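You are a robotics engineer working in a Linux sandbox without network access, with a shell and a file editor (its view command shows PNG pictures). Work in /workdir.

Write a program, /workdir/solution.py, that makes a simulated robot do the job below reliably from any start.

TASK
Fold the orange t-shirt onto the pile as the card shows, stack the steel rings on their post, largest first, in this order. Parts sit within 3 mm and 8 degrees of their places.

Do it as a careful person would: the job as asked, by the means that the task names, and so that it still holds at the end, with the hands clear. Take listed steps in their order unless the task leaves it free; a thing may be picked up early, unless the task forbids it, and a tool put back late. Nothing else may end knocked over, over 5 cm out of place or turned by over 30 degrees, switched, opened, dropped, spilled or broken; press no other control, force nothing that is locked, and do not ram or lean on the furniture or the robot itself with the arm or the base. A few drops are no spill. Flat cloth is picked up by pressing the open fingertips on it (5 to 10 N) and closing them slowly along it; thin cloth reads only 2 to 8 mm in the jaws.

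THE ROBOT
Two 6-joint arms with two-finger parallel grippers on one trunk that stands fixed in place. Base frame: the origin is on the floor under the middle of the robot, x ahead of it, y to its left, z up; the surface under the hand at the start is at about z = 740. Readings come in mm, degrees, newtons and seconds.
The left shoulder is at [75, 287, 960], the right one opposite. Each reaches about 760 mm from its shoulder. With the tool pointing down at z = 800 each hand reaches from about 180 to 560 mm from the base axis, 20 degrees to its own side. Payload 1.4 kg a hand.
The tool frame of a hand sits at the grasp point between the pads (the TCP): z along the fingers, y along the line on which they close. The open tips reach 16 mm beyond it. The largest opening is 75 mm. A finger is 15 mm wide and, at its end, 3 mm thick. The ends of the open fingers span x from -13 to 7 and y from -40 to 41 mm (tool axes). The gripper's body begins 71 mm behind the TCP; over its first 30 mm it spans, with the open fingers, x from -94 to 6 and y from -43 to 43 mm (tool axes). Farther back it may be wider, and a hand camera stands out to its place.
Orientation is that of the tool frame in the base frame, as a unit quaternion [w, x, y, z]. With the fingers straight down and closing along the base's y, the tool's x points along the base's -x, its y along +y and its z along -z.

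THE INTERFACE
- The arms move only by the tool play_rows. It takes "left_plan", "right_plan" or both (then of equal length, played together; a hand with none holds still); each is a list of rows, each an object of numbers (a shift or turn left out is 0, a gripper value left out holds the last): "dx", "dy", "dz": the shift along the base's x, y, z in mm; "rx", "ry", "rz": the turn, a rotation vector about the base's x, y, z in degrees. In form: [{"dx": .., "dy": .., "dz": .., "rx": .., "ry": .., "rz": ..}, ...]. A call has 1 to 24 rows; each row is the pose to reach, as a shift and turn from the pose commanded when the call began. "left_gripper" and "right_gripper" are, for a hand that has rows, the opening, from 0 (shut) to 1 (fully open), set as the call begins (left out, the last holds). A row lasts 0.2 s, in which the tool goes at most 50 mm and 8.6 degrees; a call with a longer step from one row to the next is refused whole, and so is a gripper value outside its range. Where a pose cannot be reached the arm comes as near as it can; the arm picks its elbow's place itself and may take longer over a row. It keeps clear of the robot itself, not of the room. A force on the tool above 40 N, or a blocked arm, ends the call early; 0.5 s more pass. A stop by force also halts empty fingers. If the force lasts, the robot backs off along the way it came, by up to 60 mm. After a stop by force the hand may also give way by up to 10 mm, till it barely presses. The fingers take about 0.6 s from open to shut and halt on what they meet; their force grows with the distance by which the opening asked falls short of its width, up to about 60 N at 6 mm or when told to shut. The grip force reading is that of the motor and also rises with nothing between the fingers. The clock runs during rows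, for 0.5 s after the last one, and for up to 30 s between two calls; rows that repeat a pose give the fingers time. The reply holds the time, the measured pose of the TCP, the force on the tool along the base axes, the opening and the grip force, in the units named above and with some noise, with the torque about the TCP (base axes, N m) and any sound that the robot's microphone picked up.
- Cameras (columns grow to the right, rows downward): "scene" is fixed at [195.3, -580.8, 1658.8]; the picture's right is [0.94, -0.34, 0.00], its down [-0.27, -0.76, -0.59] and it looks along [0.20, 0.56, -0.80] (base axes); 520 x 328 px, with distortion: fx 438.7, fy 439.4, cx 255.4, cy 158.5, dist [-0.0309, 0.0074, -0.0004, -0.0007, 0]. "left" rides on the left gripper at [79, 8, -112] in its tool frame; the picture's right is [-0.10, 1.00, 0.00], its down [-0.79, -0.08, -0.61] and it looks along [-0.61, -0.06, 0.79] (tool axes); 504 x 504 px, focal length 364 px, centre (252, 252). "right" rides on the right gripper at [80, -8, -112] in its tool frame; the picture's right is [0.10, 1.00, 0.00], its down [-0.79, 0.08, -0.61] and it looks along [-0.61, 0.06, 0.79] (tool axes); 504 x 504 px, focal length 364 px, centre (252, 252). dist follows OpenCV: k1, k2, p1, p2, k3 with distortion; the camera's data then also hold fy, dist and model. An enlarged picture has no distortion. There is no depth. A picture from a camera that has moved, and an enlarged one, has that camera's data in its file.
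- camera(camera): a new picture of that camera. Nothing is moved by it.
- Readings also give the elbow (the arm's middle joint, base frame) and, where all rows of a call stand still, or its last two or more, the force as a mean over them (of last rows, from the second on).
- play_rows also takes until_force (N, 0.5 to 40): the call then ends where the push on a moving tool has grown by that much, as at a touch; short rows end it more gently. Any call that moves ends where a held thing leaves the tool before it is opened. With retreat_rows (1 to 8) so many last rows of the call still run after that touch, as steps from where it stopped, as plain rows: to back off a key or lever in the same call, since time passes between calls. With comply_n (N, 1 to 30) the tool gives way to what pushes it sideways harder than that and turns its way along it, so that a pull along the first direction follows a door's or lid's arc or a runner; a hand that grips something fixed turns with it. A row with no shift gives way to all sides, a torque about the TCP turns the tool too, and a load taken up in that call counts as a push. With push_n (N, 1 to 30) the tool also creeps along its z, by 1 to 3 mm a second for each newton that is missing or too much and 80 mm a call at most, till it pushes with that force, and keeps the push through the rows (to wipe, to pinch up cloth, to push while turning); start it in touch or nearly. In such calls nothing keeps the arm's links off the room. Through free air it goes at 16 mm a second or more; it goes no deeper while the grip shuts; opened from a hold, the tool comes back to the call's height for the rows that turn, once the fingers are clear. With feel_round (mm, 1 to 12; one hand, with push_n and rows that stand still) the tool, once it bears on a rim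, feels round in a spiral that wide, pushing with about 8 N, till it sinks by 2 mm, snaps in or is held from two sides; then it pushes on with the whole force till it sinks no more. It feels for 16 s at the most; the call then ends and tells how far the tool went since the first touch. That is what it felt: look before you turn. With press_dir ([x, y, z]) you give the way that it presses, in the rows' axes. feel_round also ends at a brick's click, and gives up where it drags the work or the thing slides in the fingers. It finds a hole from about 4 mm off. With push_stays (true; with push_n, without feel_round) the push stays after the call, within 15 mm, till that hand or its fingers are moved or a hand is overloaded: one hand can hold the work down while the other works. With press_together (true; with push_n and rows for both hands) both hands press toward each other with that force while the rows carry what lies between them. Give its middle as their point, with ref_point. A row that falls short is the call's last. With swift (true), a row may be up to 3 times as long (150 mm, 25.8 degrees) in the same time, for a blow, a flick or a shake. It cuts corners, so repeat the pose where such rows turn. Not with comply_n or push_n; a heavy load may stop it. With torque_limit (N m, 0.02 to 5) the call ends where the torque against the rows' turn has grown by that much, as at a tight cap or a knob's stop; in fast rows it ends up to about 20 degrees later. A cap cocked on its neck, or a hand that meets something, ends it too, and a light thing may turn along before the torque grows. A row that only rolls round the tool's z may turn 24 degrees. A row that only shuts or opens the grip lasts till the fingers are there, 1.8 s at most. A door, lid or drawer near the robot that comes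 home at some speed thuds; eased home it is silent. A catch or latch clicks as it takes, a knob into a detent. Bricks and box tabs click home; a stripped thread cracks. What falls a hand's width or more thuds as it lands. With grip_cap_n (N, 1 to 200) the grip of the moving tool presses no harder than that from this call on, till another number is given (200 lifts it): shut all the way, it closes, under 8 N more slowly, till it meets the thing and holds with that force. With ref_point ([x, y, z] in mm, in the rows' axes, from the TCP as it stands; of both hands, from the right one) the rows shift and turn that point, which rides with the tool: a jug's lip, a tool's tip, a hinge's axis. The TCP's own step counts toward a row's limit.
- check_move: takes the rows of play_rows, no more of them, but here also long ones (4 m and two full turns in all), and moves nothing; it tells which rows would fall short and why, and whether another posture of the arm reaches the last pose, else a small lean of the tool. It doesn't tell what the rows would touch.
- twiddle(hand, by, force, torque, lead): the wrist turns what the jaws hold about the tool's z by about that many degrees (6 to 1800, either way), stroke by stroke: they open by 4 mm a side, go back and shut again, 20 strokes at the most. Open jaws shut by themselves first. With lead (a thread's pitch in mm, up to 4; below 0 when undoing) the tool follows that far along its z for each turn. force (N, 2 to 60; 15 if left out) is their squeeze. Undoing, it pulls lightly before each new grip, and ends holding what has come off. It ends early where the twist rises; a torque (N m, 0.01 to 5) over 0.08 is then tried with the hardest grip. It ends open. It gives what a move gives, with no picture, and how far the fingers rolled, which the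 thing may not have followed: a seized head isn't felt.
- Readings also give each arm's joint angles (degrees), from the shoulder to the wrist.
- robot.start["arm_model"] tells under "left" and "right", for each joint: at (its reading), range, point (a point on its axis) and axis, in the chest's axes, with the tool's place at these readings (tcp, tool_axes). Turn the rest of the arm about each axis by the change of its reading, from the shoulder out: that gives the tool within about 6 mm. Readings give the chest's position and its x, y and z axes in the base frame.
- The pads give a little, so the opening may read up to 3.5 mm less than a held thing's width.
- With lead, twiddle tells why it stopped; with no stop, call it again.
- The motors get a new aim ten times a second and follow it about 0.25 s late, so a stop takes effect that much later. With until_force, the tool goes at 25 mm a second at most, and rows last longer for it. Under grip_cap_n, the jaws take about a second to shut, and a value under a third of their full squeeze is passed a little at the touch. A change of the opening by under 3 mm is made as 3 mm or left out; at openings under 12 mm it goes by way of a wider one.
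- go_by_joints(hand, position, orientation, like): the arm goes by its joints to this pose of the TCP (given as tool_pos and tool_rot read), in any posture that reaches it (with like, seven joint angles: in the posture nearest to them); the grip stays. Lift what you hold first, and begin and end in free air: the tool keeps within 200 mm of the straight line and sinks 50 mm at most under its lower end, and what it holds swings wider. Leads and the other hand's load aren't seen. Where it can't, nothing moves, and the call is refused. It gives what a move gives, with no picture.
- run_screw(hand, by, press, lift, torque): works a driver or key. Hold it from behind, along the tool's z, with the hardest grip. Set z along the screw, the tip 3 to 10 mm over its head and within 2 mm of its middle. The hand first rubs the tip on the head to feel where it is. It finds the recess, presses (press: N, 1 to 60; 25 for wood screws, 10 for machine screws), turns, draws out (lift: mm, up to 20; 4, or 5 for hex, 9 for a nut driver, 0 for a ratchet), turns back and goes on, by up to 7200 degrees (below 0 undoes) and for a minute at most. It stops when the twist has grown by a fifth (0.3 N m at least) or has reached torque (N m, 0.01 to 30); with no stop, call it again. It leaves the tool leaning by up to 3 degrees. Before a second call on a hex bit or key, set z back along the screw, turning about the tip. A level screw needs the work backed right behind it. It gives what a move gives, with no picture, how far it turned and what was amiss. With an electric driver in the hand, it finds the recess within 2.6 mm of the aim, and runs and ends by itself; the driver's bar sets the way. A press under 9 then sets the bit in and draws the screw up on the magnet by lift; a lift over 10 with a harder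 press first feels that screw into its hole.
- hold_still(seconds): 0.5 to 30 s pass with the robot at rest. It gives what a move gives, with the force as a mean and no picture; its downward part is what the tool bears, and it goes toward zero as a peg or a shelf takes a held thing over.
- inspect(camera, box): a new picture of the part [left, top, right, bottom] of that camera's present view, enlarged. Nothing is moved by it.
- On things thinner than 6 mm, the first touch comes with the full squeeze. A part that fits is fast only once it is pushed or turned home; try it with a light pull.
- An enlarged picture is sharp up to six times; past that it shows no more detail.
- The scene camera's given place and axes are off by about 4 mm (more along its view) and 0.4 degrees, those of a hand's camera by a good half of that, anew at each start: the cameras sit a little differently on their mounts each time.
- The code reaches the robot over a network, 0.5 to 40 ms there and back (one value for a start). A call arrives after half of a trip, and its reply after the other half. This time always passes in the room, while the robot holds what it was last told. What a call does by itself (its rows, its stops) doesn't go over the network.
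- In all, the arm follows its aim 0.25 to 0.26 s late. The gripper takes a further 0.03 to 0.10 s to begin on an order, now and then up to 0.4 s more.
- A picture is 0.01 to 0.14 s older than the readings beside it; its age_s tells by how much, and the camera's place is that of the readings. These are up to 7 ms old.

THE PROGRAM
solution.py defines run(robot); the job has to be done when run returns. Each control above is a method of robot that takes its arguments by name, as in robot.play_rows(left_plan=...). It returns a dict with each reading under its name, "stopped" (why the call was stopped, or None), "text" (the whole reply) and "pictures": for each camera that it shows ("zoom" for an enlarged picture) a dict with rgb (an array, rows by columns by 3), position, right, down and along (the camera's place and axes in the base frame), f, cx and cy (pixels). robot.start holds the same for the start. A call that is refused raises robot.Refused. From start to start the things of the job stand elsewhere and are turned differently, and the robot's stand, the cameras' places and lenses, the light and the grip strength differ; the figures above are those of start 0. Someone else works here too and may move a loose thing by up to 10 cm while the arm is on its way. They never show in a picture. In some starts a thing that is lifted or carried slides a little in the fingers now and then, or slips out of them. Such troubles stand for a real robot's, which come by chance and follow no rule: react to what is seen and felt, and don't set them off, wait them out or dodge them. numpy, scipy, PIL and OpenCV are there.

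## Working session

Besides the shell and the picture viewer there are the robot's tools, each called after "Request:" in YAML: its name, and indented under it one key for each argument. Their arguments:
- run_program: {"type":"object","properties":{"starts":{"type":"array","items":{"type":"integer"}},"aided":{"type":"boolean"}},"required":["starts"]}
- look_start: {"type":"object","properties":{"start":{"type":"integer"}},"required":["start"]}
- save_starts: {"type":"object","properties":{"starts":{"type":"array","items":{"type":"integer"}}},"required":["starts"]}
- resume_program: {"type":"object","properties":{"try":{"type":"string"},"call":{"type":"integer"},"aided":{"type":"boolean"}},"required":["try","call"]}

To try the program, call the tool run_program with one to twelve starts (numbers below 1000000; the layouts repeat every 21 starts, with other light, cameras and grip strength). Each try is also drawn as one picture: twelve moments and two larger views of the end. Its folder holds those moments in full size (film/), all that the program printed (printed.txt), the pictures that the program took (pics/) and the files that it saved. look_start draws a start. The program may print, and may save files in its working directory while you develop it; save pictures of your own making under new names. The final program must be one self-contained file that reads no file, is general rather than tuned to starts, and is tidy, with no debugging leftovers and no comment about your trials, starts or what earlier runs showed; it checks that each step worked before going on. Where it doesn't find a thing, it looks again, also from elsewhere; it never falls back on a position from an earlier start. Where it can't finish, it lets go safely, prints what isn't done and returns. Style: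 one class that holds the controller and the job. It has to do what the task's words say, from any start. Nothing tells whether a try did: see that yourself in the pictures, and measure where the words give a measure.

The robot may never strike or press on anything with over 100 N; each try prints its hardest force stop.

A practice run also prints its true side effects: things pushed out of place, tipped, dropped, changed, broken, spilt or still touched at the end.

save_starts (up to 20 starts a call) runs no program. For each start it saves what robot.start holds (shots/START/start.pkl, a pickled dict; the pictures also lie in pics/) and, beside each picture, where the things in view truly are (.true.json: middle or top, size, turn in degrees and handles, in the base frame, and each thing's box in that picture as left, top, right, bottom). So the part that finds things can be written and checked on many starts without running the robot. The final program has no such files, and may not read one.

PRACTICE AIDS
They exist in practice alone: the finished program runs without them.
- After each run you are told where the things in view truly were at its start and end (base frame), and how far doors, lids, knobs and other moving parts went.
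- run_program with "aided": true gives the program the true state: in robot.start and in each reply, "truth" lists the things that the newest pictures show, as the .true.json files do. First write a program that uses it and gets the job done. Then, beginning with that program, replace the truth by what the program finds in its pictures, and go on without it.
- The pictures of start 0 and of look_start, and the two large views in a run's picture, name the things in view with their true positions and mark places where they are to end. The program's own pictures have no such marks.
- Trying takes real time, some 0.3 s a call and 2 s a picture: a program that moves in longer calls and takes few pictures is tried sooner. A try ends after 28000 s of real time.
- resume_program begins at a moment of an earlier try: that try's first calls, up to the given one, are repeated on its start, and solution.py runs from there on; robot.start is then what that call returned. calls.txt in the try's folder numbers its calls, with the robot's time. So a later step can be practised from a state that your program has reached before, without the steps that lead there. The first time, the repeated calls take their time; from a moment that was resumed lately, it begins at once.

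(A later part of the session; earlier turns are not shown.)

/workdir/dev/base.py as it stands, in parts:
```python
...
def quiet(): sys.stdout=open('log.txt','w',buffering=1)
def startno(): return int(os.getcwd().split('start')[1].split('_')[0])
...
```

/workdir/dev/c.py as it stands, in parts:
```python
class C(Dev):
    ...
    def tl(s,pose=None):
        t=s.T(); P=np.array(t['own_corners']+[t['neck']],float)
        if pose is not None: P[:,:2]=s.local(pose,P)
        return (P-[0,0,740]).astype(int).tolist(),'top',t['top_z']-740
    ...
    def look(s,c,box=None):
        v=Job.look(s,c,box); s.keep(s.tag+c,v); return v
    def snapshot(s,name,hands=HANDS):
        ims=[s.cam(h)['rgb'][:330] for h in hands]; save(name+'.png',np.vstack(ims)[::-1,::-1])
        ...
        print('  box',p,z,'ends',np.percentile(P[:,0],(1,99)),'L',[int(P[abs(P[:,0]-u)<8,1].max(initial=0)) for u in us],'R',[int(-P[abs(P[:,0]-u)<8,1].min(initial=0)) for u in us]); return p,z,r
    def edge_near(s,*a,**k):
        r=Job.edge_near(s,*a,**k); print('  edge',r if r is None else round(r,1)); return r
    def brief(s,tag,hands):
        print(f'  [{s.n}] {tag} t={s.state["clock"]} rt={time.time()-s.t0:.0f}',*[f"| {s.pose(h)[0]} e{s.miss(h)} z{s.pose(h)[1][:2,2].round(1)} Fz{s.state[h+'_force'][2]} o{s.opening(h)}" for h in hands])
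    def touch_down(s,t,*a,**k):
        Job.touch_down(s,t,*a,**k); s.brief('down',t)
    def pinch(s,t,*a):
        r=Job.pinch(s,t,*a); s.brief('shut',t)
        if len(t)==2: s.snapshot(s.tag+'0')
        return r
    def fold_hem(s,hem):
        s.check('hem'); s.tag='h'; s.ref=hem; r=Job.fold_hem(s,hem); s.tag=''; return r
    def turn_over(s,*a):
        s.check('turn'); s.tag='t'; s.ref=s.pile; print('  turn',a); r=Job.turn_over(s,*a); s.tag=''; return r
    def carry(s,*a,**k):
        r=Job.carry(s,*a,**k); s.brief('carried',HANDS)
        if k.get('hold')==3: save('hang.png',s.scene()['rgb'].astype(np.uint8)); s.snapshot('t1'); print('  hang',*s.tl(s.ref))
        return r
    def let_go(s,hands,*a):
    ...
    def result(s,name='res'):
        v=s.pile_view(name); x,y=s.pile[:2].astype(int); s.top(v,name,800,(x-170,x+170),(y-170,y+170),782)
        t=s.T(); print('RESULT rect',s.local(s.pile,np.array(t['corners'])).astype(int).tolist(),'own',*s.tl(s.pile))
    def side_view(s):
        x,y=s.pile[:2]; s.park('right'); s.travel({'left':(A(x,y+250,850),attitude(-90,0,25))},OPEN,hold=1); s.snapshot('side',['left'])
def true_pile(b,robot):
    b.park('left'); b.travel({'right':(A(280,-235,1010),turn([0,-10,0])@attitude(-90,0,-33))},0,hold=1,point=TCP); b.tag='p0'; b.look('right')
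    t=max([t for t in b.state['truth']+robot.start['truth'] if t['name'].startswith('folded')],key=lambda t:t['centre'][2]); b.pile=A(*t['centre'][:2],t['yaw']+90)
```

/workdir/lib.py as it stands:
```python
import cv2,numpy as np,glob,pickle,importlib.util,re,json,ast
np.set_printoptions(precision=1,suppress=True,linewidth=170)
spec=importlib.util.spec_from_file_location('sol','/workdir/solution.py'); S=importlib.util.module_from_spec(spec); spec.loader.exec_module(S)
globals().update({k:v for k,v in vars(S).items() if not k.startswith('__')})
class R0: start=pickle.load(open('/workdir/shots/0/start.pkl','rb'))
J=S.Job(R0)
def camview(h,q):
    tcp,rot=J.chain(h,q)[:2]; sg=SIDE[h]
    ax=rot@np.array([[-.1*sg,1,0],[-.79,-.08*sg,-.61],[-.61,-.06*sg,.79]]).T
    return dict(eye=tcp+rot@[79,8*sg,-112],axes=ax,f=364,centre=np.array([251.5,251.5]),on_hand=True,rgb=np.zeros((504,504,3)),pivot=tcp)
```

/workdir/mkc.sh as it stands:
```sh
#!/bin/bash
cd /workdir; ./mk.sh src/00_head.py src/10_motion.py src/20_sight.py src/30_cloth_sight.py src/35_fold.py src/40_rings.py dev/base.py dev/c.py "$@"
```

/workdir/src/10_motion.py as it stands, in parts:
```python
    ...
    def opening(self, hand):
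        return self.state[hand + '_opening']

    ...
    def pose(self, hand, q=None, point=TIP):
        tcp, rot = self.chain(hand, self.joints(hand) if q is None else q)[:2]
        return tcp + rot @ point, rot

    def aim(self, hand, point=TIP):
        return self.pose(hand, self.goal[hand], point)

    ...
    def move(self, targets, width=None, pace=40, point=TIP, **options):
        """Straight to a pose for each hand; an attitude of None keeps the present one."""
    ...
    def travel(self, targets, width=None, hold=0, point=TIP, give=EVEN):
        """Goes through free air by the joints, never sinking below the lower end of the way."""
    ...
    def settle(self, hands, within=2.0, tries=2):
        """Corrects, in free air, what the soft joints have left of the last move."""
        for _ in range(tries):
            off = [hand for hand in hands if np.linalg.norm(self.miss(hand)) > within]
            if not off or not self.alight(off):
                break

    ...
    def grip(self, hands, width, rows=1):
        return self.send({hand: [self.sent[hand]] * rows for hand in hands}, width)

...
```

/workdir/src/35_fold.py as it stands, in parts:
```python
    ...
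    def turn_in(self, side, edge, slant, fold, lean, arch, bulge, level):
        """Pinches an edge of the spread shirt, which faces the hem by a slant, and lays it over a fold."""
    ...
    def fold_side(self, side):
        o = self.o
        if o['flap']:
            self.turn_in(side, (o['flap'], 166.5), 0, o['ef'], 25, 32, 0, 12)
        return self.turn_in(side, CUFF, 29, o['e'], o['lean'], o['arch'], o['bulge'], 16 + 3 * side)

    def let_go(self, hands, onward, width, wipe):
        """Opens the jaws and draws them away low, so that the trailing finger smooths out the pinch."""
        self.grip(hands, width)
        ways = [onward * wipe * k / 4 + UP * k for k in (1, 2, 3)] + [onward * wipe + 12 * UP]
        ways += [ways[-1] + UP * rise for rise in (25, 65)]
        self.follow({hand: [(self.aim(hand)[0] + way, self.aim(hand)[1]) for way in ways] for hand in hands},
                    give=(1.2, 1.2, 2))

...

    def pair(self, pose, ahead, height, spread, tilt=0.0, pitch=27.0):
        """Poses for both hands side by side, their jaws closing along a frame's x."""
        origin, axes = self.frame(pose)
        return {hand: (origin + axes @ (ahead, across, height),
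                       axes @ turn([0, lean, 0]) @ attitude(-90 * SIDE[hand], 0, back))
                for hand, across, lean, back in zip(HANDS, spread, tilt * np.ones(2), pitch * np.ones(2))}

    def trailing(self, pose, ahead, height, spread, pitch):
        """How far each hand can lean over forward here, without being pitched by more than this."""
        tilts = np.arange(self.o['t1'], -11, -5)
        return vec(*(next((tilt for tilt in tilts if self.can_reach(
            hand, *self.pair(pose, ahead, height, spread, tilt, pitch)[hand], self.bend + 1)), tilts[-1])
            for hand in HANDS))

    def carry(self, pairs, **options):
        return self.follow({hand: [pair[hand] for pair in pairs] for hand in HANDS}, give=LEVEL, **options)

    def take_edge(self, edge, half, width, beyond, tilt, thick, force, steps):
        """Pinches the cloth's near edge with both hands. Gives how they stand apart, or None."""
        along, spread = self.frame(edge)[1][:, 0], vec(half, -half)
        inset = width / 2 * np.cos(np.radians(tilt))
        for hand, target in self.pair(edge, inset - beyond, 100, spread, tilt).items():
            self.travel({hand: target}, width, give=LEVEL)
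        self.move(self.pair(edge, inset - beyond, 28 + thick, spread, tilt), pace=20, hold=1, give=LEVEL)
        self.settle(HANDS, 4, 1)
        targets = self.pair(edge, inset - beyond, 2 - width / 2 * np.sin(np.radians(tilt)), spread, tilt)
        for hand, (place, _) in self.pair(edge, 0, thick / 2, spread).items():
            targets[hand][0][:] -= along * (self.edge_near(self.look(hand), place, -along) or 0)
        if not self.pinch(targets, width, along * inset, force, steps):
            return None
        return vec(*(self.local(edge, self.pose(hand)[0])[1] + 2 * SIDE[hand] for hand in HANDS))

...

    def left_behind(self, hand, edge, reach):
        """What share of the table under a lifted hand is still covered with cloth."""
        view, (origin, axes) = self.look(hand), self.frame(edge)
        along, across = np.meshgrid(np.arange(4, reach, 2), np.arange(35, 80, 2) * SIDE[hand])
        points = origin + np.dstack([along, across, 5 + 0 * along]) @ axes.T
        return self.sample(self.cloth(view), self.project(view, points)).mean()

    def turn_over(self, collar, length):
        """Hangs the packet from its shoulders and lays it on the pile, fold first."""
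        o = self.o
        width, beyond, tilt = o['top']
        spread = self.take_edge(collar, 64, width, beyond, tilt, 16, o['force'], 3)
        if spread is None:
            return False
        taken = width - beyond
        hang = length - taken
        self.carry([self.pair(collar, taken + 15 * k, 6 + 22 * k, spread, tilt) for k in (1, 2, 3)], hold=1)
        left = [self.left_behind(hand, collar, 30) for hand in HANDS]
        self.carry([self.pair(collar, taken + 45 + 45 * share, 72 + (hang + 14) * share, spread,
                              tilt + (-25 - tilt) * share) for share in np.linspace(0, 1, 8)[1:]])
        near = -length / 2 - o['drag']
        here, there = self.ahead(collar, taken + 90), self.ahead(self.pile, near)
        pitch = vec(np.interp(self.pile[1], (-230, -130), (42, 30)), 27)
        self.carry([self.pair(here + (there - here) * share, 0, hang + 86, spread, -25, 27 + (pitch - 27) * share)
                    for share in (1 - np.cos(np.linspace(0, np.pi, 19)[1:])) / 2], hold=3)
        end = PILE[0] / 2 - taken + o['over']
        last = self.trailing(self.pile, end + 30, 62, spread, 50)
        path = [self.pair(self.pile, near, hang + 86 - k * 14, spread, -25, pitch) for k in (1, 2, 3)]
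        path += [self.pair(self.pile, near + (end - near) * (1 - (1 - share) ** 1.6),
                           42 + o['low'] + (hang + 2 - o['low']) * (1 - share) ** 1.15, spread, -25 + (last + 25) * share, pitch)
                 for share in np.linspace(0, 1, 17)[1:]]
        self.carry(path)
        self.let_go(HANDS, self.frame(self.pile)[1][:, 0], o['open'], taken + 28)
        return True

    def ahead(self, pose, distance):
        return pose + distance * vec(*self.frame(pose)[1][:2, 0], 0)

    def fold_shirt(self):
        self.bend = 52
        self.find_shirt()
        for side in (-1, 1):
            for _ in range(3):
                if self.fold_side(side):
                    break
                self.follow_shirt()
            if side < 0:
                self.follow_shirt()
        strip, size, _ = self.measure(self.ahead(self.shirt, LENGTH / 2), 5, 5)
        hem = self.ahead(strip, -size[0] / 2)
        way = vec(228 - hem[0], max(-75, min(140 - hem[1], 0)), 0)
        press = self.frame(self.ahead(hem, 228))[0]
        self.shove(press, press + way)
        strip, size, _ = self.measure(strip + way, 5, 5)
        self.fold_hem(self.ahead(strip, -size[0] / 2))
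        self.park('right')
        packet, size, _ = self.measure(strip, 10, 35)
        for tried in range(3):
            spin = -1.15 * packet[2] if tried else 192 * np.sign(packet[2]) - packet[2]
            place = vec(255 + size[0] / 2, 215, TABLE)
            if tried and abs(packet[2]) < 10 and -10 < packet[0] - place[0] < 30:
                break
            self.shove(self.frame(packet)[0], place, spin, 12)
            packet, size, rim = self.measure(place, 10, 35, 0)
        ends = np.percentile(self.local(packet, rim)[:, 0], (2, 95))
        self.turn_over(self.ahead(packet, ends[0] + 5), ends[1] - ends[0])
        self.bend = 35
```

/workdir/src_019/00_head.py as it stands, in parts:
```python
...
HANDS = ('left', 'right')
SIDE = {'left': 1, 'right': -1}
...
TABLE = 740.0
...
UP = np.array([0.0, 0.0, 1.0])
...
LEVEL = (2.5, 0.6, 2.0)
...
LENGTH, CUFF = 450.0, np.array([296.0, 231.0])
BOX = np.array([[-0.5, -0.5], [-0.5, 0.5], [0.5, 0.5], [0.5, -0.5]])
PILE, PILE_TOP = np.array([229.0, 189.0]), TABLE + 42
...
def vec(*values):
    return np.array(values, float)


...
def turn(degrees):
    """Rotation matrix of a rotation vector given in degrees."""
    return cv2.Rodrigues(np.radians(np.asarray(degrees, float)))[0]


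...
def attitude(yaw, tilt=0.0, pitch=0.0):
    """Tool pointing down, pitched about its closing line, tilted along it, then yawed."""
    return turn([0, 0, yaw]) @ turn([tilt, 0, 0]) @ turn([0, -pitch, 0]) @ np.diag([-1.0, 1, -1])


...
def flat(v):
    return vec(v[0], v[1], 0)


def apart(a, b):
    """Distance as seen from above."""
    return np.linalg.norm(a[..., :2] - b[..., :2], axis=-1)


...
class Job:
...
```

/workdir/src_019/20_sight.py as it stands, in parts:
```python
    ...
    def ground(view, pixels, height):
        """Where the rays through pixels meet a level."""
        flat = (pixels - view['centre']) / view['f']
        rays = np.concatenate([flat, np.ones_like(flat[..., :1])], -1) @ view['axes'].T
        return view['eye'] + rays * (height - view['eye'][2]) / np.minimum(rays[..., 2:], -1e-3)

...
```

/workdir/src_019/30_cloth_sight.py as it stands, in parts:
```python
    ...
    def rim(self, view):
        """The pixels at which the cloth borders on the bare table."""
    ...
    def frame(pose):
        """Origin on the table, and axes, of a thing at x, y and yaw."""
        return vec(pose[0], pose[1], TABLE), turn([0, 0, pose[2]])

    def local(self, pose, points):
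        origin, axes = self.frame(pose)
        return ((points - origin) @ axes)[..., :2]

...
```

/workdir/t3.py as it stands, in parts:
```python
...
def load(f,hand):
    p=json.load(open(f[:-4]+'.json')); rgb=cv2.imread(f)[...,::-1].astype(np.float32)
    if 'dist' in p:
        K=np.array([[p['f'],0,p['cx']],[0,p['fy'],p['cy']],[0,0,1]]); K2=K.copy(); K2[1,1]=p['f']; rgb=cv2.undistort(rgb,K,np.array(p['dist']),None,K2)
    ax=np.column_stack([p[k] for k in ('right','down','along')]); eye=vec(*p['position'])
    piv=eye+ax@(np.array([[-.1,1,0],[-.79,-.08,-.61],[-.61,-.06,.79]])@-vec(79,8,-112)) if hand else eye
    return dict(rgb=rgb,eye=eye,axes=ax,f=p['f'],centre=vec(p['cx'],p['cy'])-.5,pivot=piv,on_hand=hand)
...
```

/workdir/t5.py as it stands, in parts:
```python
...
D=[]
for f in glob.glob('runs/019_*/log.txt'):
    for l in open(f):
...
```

View /workdir/pics/m.png

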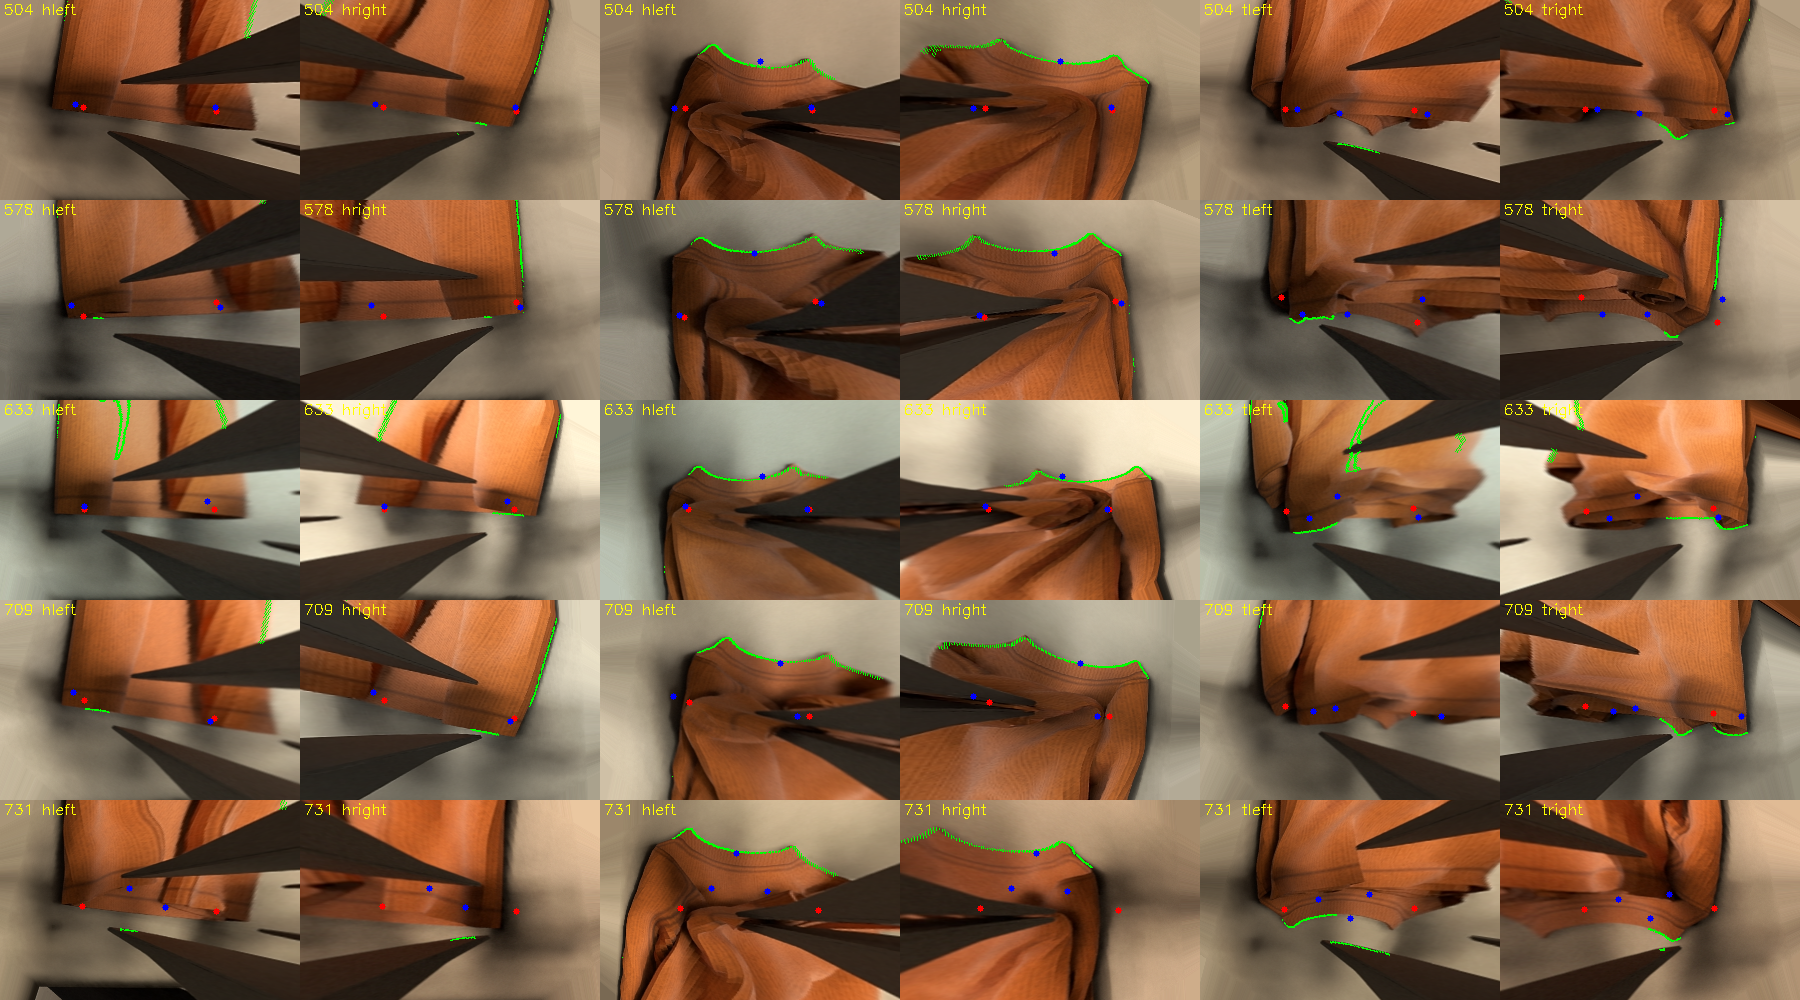

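```bash
cd /workdir; cp -r src src_020; python3 - <<'E'
p='src/35_fold.py'; s=open(p).read()
a=s.index("    def take_edge("); b=s.index("    def left_behind(")
s=s[:a]+'''    def corner(self, hand, view, edge, half, level, inward=1):
        """How far the corner on this hand's side of a cloth's end lies off, along and across a frame."""
        origin, axes = self.frame(edge)
        along, out, origin = inward * axes[:, 0], SIDE[hand] * axes[:, 1], flat(origin) + (level + 3) * UP
        side = self.edge_near(view, origin + 42 * along + half * out, out, 36, 10) or 0
        end = self.edge_near(view, origin + (half + side - GRIP_IN) * out, -along, 36, 10) or 0
        return vec(-inward * end, SIDE[hand] * side, 0)

    def take_edge(self, edge, half, width, tilt, outside, plough, gather, steps):
        """Takes the cloth's near end by its corners. Gives how the hands stand across it, or None.

        The near finger of each hand comes down on the table outside the edge, ploughs into it, and
        gathers on while the jaws shut."""
        axes, spread = self.frame(edge)[1], vec(1, -1) * (half - GRIP_IN)
        cos, sin = np.cos(np.radians(tilt)), -np.sin(np.radians(tilt))
        offs, sunk = ({hand: np.zeros(3) for hand in HANDS} for _ in range(2))

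        def poses(ahead, height, width=width):
            pair = self.pair(edge, ahead + width / 2 * cos, height + width / 2 * sin, spread, tilt)
            return {hand: (place + axes @ offs[hand] + sunk[hand], rot) for hand, (place, rot) in pair.items()}

        for hand, target in poses(-outside, 95).items():
            self.travel({hand: target}, width, give=LEVEL)
        self.move(poses(-outside, 30), pace=20, hold=1, give=LEVEL)
        self.settle(HANDS, 4, 1)
        offs = {hand: self.corner(hand, self.look(hand), edge, half, TABLE) for hand in HANDS}
        for last in (False, True):
            self.touch_down(poses(-outside, 2), 5, LEVEL)
            tips = {hand: self.pose(hand)[0] - place for hand, (place, _) in poses(-outside, 0).items()}
            seen = {hand: self.corner(hand, self.look(hand), edge, half, TABLE + tips[hand][2] - 3) for hand in HANDS}
            if last or max(apart(axes @ (seen[hand] - offs[hand]), tips[hand]) for hand in HANDS) < 6:
                break
            self.move(poses(-outside, 24), pace=12, give=LEVEL)
            offs = seen
        sunk = {hand: self.aim(hand)[0] - place for hand, (place, _) in poses(-outside, 0).items()}
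        if plough:
            self.carry([poses(ahead, 0) for ahead in np.linspace(-outside, plough - outside, 7)[1:]])
        for share in np.linspace(0, 1, steps + 1)[1:]:
            self.carry([poses(plough - outside + gather * share, 0, width * (1 - share))] * (1 + (share == 1)),
                       width=width * (1 - share))
        if max(self.opening(hand) for hand in HANDS) > 14:
            self.grip(HANDS, 0, 2)
        if min(self.opening(hand) for hand in HANDS) < 0.8:
            return None
        return np.array([self.local(edge, place) for place, _ in poses(0, 0, 0).values()]).T - [sunk[h] @ axes[:, 1] * 0 for h in HANDS][0]

    def farthest(self, view, hand, pose):
        """How far along a frame's x the cloth on this hand's side reaches."""
        points = self.local(pose, self.ground(view, self.rim(view), TABLE + 3))
        points = points[(np.abs(points[:, 0]) < 55) & (np.abs(points[:, 1] - 45 * SIDE[hand]) < 55)]
        return np.percentile(points[:, 0], 97) if len(points) > 40 else 0

    def fold_hem(self, hem, half):
        """Lifts the hem, which draws the collar within reach, and lays it on the shoulders."""
        o = self.o
        width, outside, tilt = o['hem']
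        held = self.take_edge(hem, half, width, tilt, outside, 0, width, 2)
        if held is None:
            return False
        lift, (origin, axes), taken = o['h'], self.frame(hem), width - outside
        spread = held[1] + (2, -2)
        self.carry([self.pair(hem, taken + held[0] * (1 - share) + 10 * share, 3 + lift * share, spread,
                              tilt + (-25 - tilt) * share) for share in np.linspace(0, 1, 11)[1:]])
        collar = LENGTH - (0.95 * lift - 91)
        end, leaf = collar - o['short'] - taken, 195 - taken
        spine, last = end - leaf, self.trailing(hem, end + 25, 22, spread, 44)
        path = [self.pair(hem, (taken + 10) * (1 - share) + spine * share, lift + (leaf - lift) * share, spread, -25)
                for share in (0.25, 0.5, 0.75, 1)]
        path += [self.pair(hem, spine + leaf * np.sin(a), 22 + (leaf - 22) * np.cos(a) ** 1.3, spread,
                           -25 + (last + 25) * a / 1.3) for a in np.linspace(0, 1.0, 9)[1:]]
        path += [self.pair(hem, end - 22, 50, spread, last)]
        self.carry(path, hold=1)
        ends, sides = [], []
        for hand in HANDS:
            view, out = self.look(hand), SIDE[hand] * axes[:, 1]
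            ends.append(self.farthest(view, hand, self.ahead(hem, collar)))
            side = self.edge_near(view, origin + (collar + ends[-1] - 48) * axes[:, 0] + 90 * out + 3 * UP, out, 40, 10)
            sides.append(SIDE[hand] * (90 + (side or 0) - GRIP_IN))
        spread = np.mean(sides) + vec(0.5, -0.5) * np.clip(np.ptp(sides), np.ptp(spread) - 2, np.ptp(spread) + 6)
        self.move(self.pair(hem, end + np.mean(ends) + np.clip(ends - np.mean(ends), -6, 6), 20, spread, last),
                  pace=10, give=LEVEL)
        self.let_go(HANDS, axes[:, 0], 30, 52)
        return True

'''+s[b:]
s=s.replace("""        return np.array([self.local(edge, place) for place, _ in poses(0, 0, 0).values()]).T - [sunk[h] @ axes[:, 1] * 0 for h in HANDS][0]
""","""        return np.array([offs[hand][:2] for hand in HANDS]).T + [(0, 0), spread]
""").replace("Gives how the hands stand across it, or None.","Gives where they lie, along and across, or None.")
s=s.replace("""        return {hand: (origin + axes @ (ahead, across, height),
                       axes @ turn([0, lean, 0]) @ attitude(-90 * SIDE[hand], 0, back))
                for hand, across, lean, back in zip(HANDS, spread, tilt * np.ones(2), pitch * np.ones(2))}""",
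"""        return {hand: (origin + axes @ place, axes @ turn([0, lean, 0]) @ attitude(-90 * SIDE[hand], 0, back))
                for hand, *place, lean, back in zip(HANDS, *np.broadcast_arrays(ahead, spread, height, tilt, pitch))}""")
a=s.index("    def turn_over("); b=s.index("        near = -length / 2")
s=s[:a]+'''    def turn_over(self, collar, length, half):
        """Hangs the packet from its shoulders and lays it on the pile, fold first."""
        o = self.o
        tilt, width, plough, gather = o['top']
        held = self.take_edge(collar, half, width, tilt, 16, 16 + plough, gather, 5)
        if held is None:
            return False
        taken, spread = plough + gather + 4, held[1] + (2, -2)
        hang = length - taken
        self.carry([self.pair(collar, held[0] + taken + 6 * k, 6 + 22 * k, spread, tilt) for k in (1, 2, 3)], hold=1)
        left = [self.left_behind(hand, collar, 30) for hand in HANDS]
        self.carry([self.pair(collar, held[0] * (1 - share) + taken + 18, 72 + (hang + 14) * share, spread,
                              tilt + (-25 - tilt) * share) for share in np.linspace(0, 1, 9)[1:]])
        spread = spread - spread.mean()
'''+s[b:]
s=s.replace("here, there = self.ahead(collar, taken + 90),","here, there = self.ahead(collar, taken + 18),")
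s=s.replace("""        if o['flap']:
            self.turn_in(side, (o['flap'], 166.5), 0, o['ef'], 25, 32, 0, 12)
""","")
s=s.replace("self.fold_hem(self.ahead(strip, -size[0] / 2))","self.fold_hem(self.ahead(strip, -size[0] / 2), size[1] / 2)")
s=s.replace("way = vec(228 - hem[0]","way = vec(235 - hem[0]")
s=s.replace("place = vec(255 + size[0] / 2, 215, TABLE)","place = vec(360 + size[0] / 2, 220, TABLE)")
s=s.replace("-10 < packet[0] - place[0] < 30","-20 < packet[0] - place[0] < 25")
s=s.replace("self.turn_over(self.ahead(packet, ends[0] + 5), ends[1] - ends[0])","self.turn_over(self.ahead(packet, ends[0] + 8), ends[1] - ends[0], size[1] / 2)")
open(p,'w').write(s)
p='src/00_head.py'; s=open(p).read()
s=s.replace("BOX = np","GRIP_IN = 25.0\nBOX = np"); open(p,'w').write(s)
p='dev/c.py'; s=open(p).read()
s=s.replace("def fold_hem(s,hem):","def fold_hem(s,hem,*a):").replace("Job.fold_hem(s,hem)","Job.fold_hem(s,hem,*a)")
s=s.replace("""    def edge_near(s,*a,**k):
        r=Job.edge_near(s,*a,**k); print('  edge',r if r is None else round(r,1)); return r
""","""    def edge_near(s,*a,**k):
        r=Job.edge_near(s,*a,**k); print('  edge',r if r is None else round(r,1),end=''); return r
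    def take_edge(s,*a):
        r=Job.take_edge(s,*a); s.brief('shut',HANDS); s.snapshot(s.tag+'0'); print('  held',r if r is None else r.round().tolist(),*s.tl(a[0])); return r
""").replace("        if len(t)==2: s.snapshot(s.tag+'0')\n","")
s=s.replace("r=Job.carry(s,*a,**k); s.brief('carried',HANDS)","r=Job.carry(s,*a,**k); s.brief('carried',HANDS)\n        if len(a[0])==6 and s.tag=='t': s.snapshot('tp')\n        if len(a[0])==3 and s.tag=='t': s.snapshot('tl'); print('  lifted',*s.tl(s.ref0))")
s=s.replace("s.ref=s.pile; print","s.ref=s.pile; s.ref0=a[0]; print")
open(p,'w').write(s)
E
sed -n '/def carry/,/def corner/p' src/35_fold.py
cat > v3.py <<'E'
from lib import *
rows=[]
ds=sorted(glob.glob('runs/020_*'))+sorted(glob.glob('runs/019_*'))[:6]
ims=[]
for d in ds:
    f=sorted(glob.glob(d+'/v*_p0right.pkl'))[0]; v=pickle.load(open(f,'rb')); im=cv2.resize(v['rgb'],(320,320)); cv2.putText(im,d[-3:],(3,14),0,.5,(0,255,0),1); ims.append(im[...,::-1])
cv2.imwrite('pics/m.png',np.vstack([np.hstack(ims[i:i+6]) for i in range(0,18,6)]))
E
python3 v3.py
```

```text
    def carry(self, pairs, **options):
        return self.follow({hand: [pair[hand] for pair in pairs] for hand in HANDS}, give=LEVEL, **options)

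    def corner(self, hand, view, edge, half, level, inward=1):
```

View /workdir/pics/m.png

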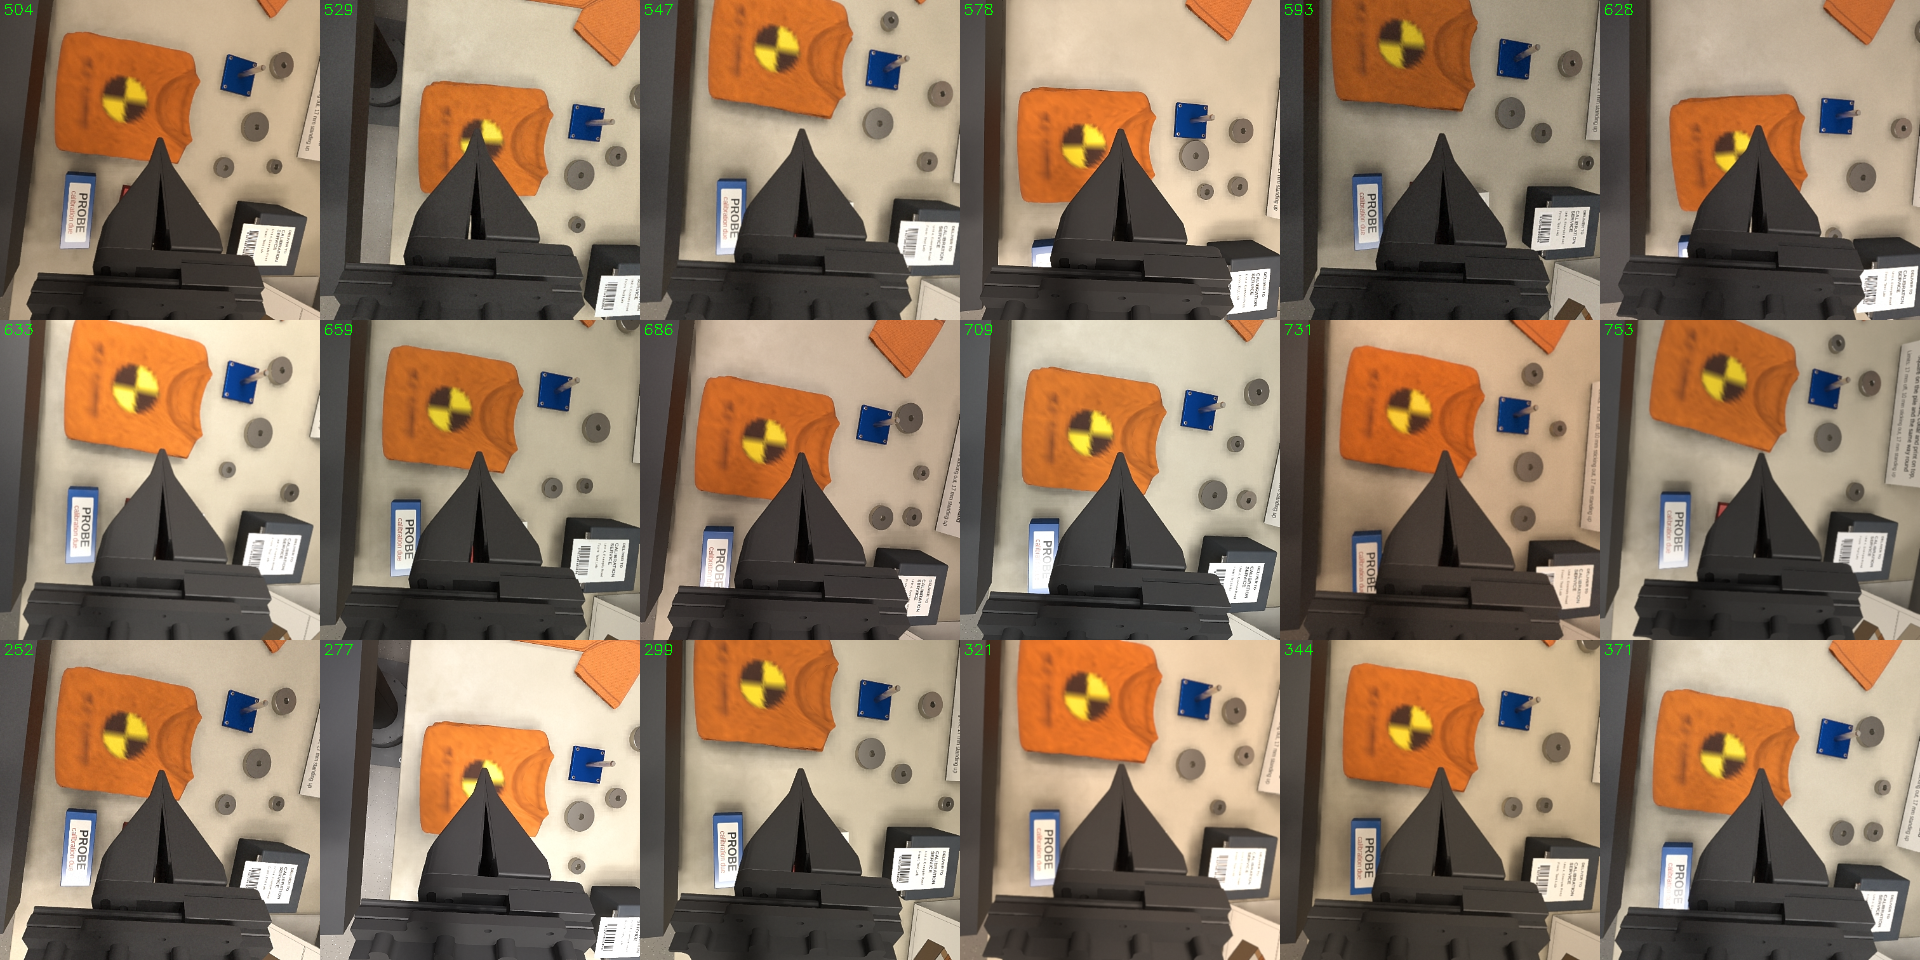

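```bash
cd /workdir; python3 - <<'E'
p='src/35_fold.py'; s=open(p).read()
s=s.replace("def corner(self, hand, view, edge, half, level, inward=1):","def corner(self, hand, view, edge, half, level):").replace("inward * axes[:, 0], SIDE","axes[:, 0], SIDE").replace("vec(-inward * end,","vec(-end,")
open(p,'w').write(s)
E
cat > dev/c1.py <<'E'
import traceback
def run(robot):
    quiet(); b=C(robot); k=startno()//21%12
    b.o=dict(e=92,lean=30,bulge=20,arch=47,h=280,t1=30,drag=8,hem=(36,6,-8),over=0,open=30,low=16,short=(36,27)[k//2%2],top=((-32,64),(-42,56))[k%2]+((10,18,26)[k%3],(6,16)[k//6])); print(b.o)
    try:
        true_pile(b,robot); print('pile',b.pile)
        try: b.fold_shirt()
        except Unfinished as e: print('UNFINISHED',e)
        b.result(); b.side_view()
    except Exception: print(traceback.format_exc())
E
./mkc.sh dev/c1.py; python3 fake.py 756 /workdir/fk.py; cut -c1-220 /tmp/f_start756/log.txt | sed -n '/CHECK hem/,$p'; python3 -c "print([756+21*k+l for k,l in enumerate((0,4,1,11,5,19,3,8,14,16,17,18))])"
```

```text
CHECK hem 50
  edge -1.5  edge 2.3  edge 4.1  edge 3.2  [62] down t=113.3 rt=5 | [201.5 368.9 731.5] e[7.  7.7 0.6] z[ 0.1 -0.2] Fz0.5 o36.0 | [200.9 240.1 752.9] e[ 5.5 18.  25.6] z[0.1 0.5] Fz0.2 o36.0
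  edge -13.0  edge 3.5  edge 13.4  edge 2.0  [69] down t=125.5 rt=6 | [200.6 357.3 731. ] e[7.2 7.6 0.3] z[ 0.1 -0.2] Fz0.5 o36.0 | [199.8 231.1 752.8] e[ 3.1 18.1 25. ] z[0.1 0.5] Fz0.2 o36.0
  edge -13.3  edge 3.7  edge 14.0  edge 2.2  [72] carried t=127.3 rt=6 | [204.2 346.5 729.2] e[ 1.6 -3.3 -0.3] z[ 0.1 -0.3] Fz0.5 o18.0 | [203.1 198.5 709.6] e[ -2.7 -14.6 -16.9] z[0.1 0.4] Fz0.2 o18.0
  [73] carried t=129.5 rt=6 | [221.1 352.6 728.5] e[9.4 2.6 0.3] z[ 0.2 -0.3] Fz0.5 o3 | [225.8 229.4 750.8] e[10.9 16.1 25.5] z[0.1 0.5] Fz0.2 o3
  [73] shut t=129.5 rt=6 | [221.1 352.6 728.5] e[9.4 2.6 0.3] z[ 0.2 -0.3] Fz0.5 o3 | [225.8 229.4 750.8] e[10.9 16.1 25.5] z[0.1 0.5] Fz0.2 o3
  held [[-4.0, -2.0], [54.0, -81.0]] [[-4, -168, 2], [-1, 164, 2], [345, 248, 3], [342, -256, 3], [431, -5, 2]] top 8.0
  [76] carried t=134.5 rt=6 | [ 224.9  350.5 1025.2] e[-0.2 -2.   2.2] z[ 0.4 -0.2] Fz0.5 o3 | [ 228.2  217.9 1046.4] e[ 0.7  4.3 23.4] z[0.4 0.6] Fz0.2 o3
  [77] carried t=142.3 rt=7 | [369.1 355.4 787.4] e[-2.8  0.2 -2.6] z[-0.3 -0.4] Fz0.5 o3 | [377.5 219.9 783.8] e[ 3.   3.7 -6.2] z[0.1 0.6] Fz0.2 o3
  farthest -14.4
  edge -1.0  farthest 20.4
  edge 8.0  [80] laid t=145.3 rt=7 | [396.7 367.7 752.5] e[ 5.9  4.5 -7.5] z[-0.3 -0.5] Fz0.5 o3 | [403.7 221.6 742.7] e[ -1.6  -4.8 -17.3] z[0.  0.6] Fz0.2 o3
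  laid [[-4, -168, 2], [-1, 164, 2], [345, 248, 3], [342, -256, 3], [431, -5, 2]] top 8.0
  freed [[-4, -168, 2], [-1, 164, 2], [345, 248, 3], [342, -256, 3], [431, -5, 2]] top 8.0
o4 [[185, 127, 2], [182, 460, 2], [527, 550, 3], [533, 45, 3], [618, 298, 2]] top 8.0
  box [356.6 230.8   1.1] [222.  182.8] ends [-111.8  112.2] L [92, 92, 92, 92, 92] R [0, 0, 0, 92, 92]
  [98] down t=177.0 rt=8 | [360.4 228.  707.8] e[ 6.1 -3.3 -4. ] z[ 0. -0.] Fz0.5 o75.0
o5 [[185, 127, 2], [182, 460, 2], [527, 550, 3], [533, 45, 3], [618, 298, 2]] top 8.0
  box [356.  229.4   1. ] [221.9 182.6] ends [-111.9  112.2] L [92, 92, 92, 91, 0] R [92, 92, 92, 92, 92]
  [111] down t=202.8 rt=8 | [359.8 226.5 707.3] e[ 6.  -3.4 -4.5] z[ 0. -0.] Fz0.5 o75.0
o6 [[185, 127, 2], [182, 460, 2], [527, 550, 3], [533, 45, 3], [618, 298, 2]] top 8.0
  box [356.  229.4   1. ] [222.  182.6] ends [-111.9  112.2] L [92, 92, 92, 91, 0] R [92, 92, 92, 92, 92]
  [123] down t=227.9 rt=9 | [359.8 226.5 707.3] e[ 6.  -3.4 -4.5] z[ 0. -0.] Fz0.5 o75.0
o7 [[185, 127, 2], [182, 460, 2], [527, 550, 3], [533, 45, 3], [618, 298, 2]] top 8.0
  box [356.  229.4   1. ] [222.  182.6] ends [-111.9  112.2] L [92, 92, 92, 91, 0] R [92, 92, 92, 92, 92]
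CHECK turn 128
  turn (array([252.3, 227.6,   1. ]), np.float64(223.3238275379984), np.float64(91.30657449051347))
  edge -2.0  edge 10.5  edge 6.2  edge 11.5  [139] down t=263.8 rt=10 | [253.2 293.2 742.5] e[-0.2  1.4 -2.8] z[ 0.4 -0.5] Fz0.5 o64.0 | [256.7 166.2 755.5] e[ 4.2 12.7 12.1] z[0.5 0.5] Fz0.2 o64.0
  edge -32.4  edge 8.1  edge 1.0  edge 11.0  [146] down t=276.0 rt=11 | [255.7 262.7 742.2] e[-0.5  1.2 -3.2] z[ 0.3 -0.6] Fz0.5 o64.0 | [258.8 162.  737.7] e[ 5.9  3.3 -2.9] z[0.5 0.5] Fz0.2 o64.0
  edge None  edge None  edge -29.0  edge 4.5  [149] carried t=279.4 rt=11 | [288.8 265.4 748.6] e[6.6 3.3 3.3] z[ 0.4 -0.6] Fz0.5 o64.0 | [279.5 157.3 732.1] e[ 0.6 -1.8 -8.5] z[0.4 0.4] Fz0.2 o64.0
  [152] carried t=280.8 rt=11 | [271.6 258.4 739.4] e[-6.4 -3.6 -2.6] z[ 0.4 -0.6] Fz0.5 o51.20000000000001 | [275.  164.2 751.3] e[ 0.3  5.1 14.1] z[0.5 0.5] Fz0.2 o51.20000000000001
  [153] carried t=282.2 rt=11 | [273.9 265.4 735.4] e[ 0.1  3.5 -3.2] z[ 0.4 -0.6] Fz0.5 o38.4 | [265.4 159.6 725.3] e[-5.   0.6 -8.5] z[0.4 0.5] Fz0.2 o38.4
  [154] carried t=283.6 rt=11 | [265.1 258.7 733.1] e[-4.6 -3.1 -2.1] z[ 0.4 -0.6] Fz0.5 o25.599999999999994 | [266.5 164.3 744.7] e[ 0.3  5.4 14.2] z[0.5 0.5] Fz0.2 o25.599999999999994
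  [155] carried t=285.0 rt=11 | [271.5 267.4 732. ] e[6.  5.7 0.3] z[ 0.4 -0.6] Fz0.5 o12.799999999999997 | [257.  159.3 718.5] e[-5.   0.4 -8.6] z[0.4 0.5] Fz0.2 o12.799999999999997
  [156] carried t=286.8 rt=11 | [254.8 257.7 726.3] e[-6.6 -3.9 -2.1] z[ 0.3 -0.6] Fz0.5 o3 | [258.  164.4 738. ] e[ 0.2  5.6 14.3] z[0.5 0.5] Fz0.2 o3
  [156] shut t=286.8 rt=11 | [254.8 257.7 726.3] e[-6.6 -3.9 -2.1] z[ 0.3 -0.6] Fz0.5 o3 | [258.  164.4 738. ] e[ 0.2  5.6 14.3] z[0.5 0.5] Fz0.2 o3
  held [[-8.0, -11.0], [34.0, -67.0]] [[-69, -99, 2], [-66, 233, 2], [280, 317, 3], [277, -187, 3], [366, 63, 2]] top 8.0
  [159] carried t=290.2 rt=11 | [279.5 265.2 811.3] e[-2.   1.2 -0.7] z[ 0.5 -0.4] Fz0.5 o3 | [283.5 164.6 828.1] e[ 3.   5.8 16.1] z[0.5 0.5] Fz0.2 o3
  lifted [[-69, -99, 2], [-66, 233, 2], [280, 317, 3], [277, -187, 3], [366, 63, 2]] top 8.0
  behind 1.0
  behind 1.0
  [164] carried t=294.4 rt=11 | [ 288.4  265.4 1029.6] e[-1.2  1.2  0.2] z[ 0.4 -0.4] Fz0.5 o3 | [ 291.4  158.8 1022.7] e[-0.1 -0.1 -6.6] z[0.4 0.4] Fz0.2 o3
  [165] carried t=303.8 rt=12 | [ 165.  -129.1 1027.1] e[-0.7 -0.4 -2.2] z[ 0.4 -0.5] Fz0.5 o3 | [ 167.9 -233.3 1034. ] e[-3.3  0.5  4.6] z[0.4 0.5] Fz0.2 o3
  hang [[-87, 306, 2], [-72, 639, 2], [276, 711, 3], [256, 206, 3], [354, 455, 2]] top 8.0
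  [169] carried t=312.4 rt=12 | [ 383.6 -119.9  792.4] e[ 4.  -2.5 -5.6] z[-0.4 -0.7] Fz0.5 o3 | [ 384.4 -222.   795.6] e[-0.7  0.6 -2.4] z[-0.4  0.4] Fz0.2 o3
  [169] laid t=312.4 rt=12 | [ 383.6 -119.9  792.4] e[ 4.  -2.5 -5.6] z[-0.4 -0.7] Fz0.5 o3 | [ 384.4 -222.   795.6] e[-0.7  0.6 -2.4] z[-0.4  0.4] Fz0.2 o3
  laid [[-87, 306, 2], [-72, 639, 2], [276, 711, 3], [256, 206, 3], [354, 455, 2]] top 8.0
  freed [[-87, 306, 2], [-72, 639, 2], [276, 711, 3], [256, 206, 3], [354, 455, 2]] top 8.0
RESULT rect [[-72, 639], [-87, 306], [256, 206], [276, 711]] own [[-87, 306, 2], [-72, 639, 2], [276, 711, 3], [256, 206, 3], [354, 455, 2]] top 8.0
[756, 781, 799, 830, 845, 880, 885, 911, 938, 961, 983, 1005]
```

```bash
cd /workdir; python3 - <<'E'
p='src/35_fold.py'; s=open(p).read()
s=s.replace("""        if plough:
            self.carry""","""        if plough:
            offs, sunk = seen, {hand: sunk[hand] * UP for hand in HANDS}
            self.carry""")
s=s.replace("tilt=0.0, pitch=27.0)","tilt=0.0, pitch=29.0)").replace("(42, 30)), 27)","(42, 30)), 29)").replace("27 + (pitch - 27) * share","29 + (pitch - 29) * share")
open(p,'w').write(s)
E
./mkc.sh dev/c1.py; python3 fake.py 756 /workdir/fk.py; tail -2 /tmp/f_start756/log.txt
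```

```text
  freed [[-87, 306, 2], [-72, 639, 2], [276, 711, 3], [256, 206, 3], [354, 455, 2]] top 8.0
RESULT rect [[-72, 639], [-87, 306], [256, 206], [276, 711]] own [[-87, 306, 2], [-72, 639, 2], [276, 711, 3], [256, 206, 3], [354, 455, 2]] top 8.0
```

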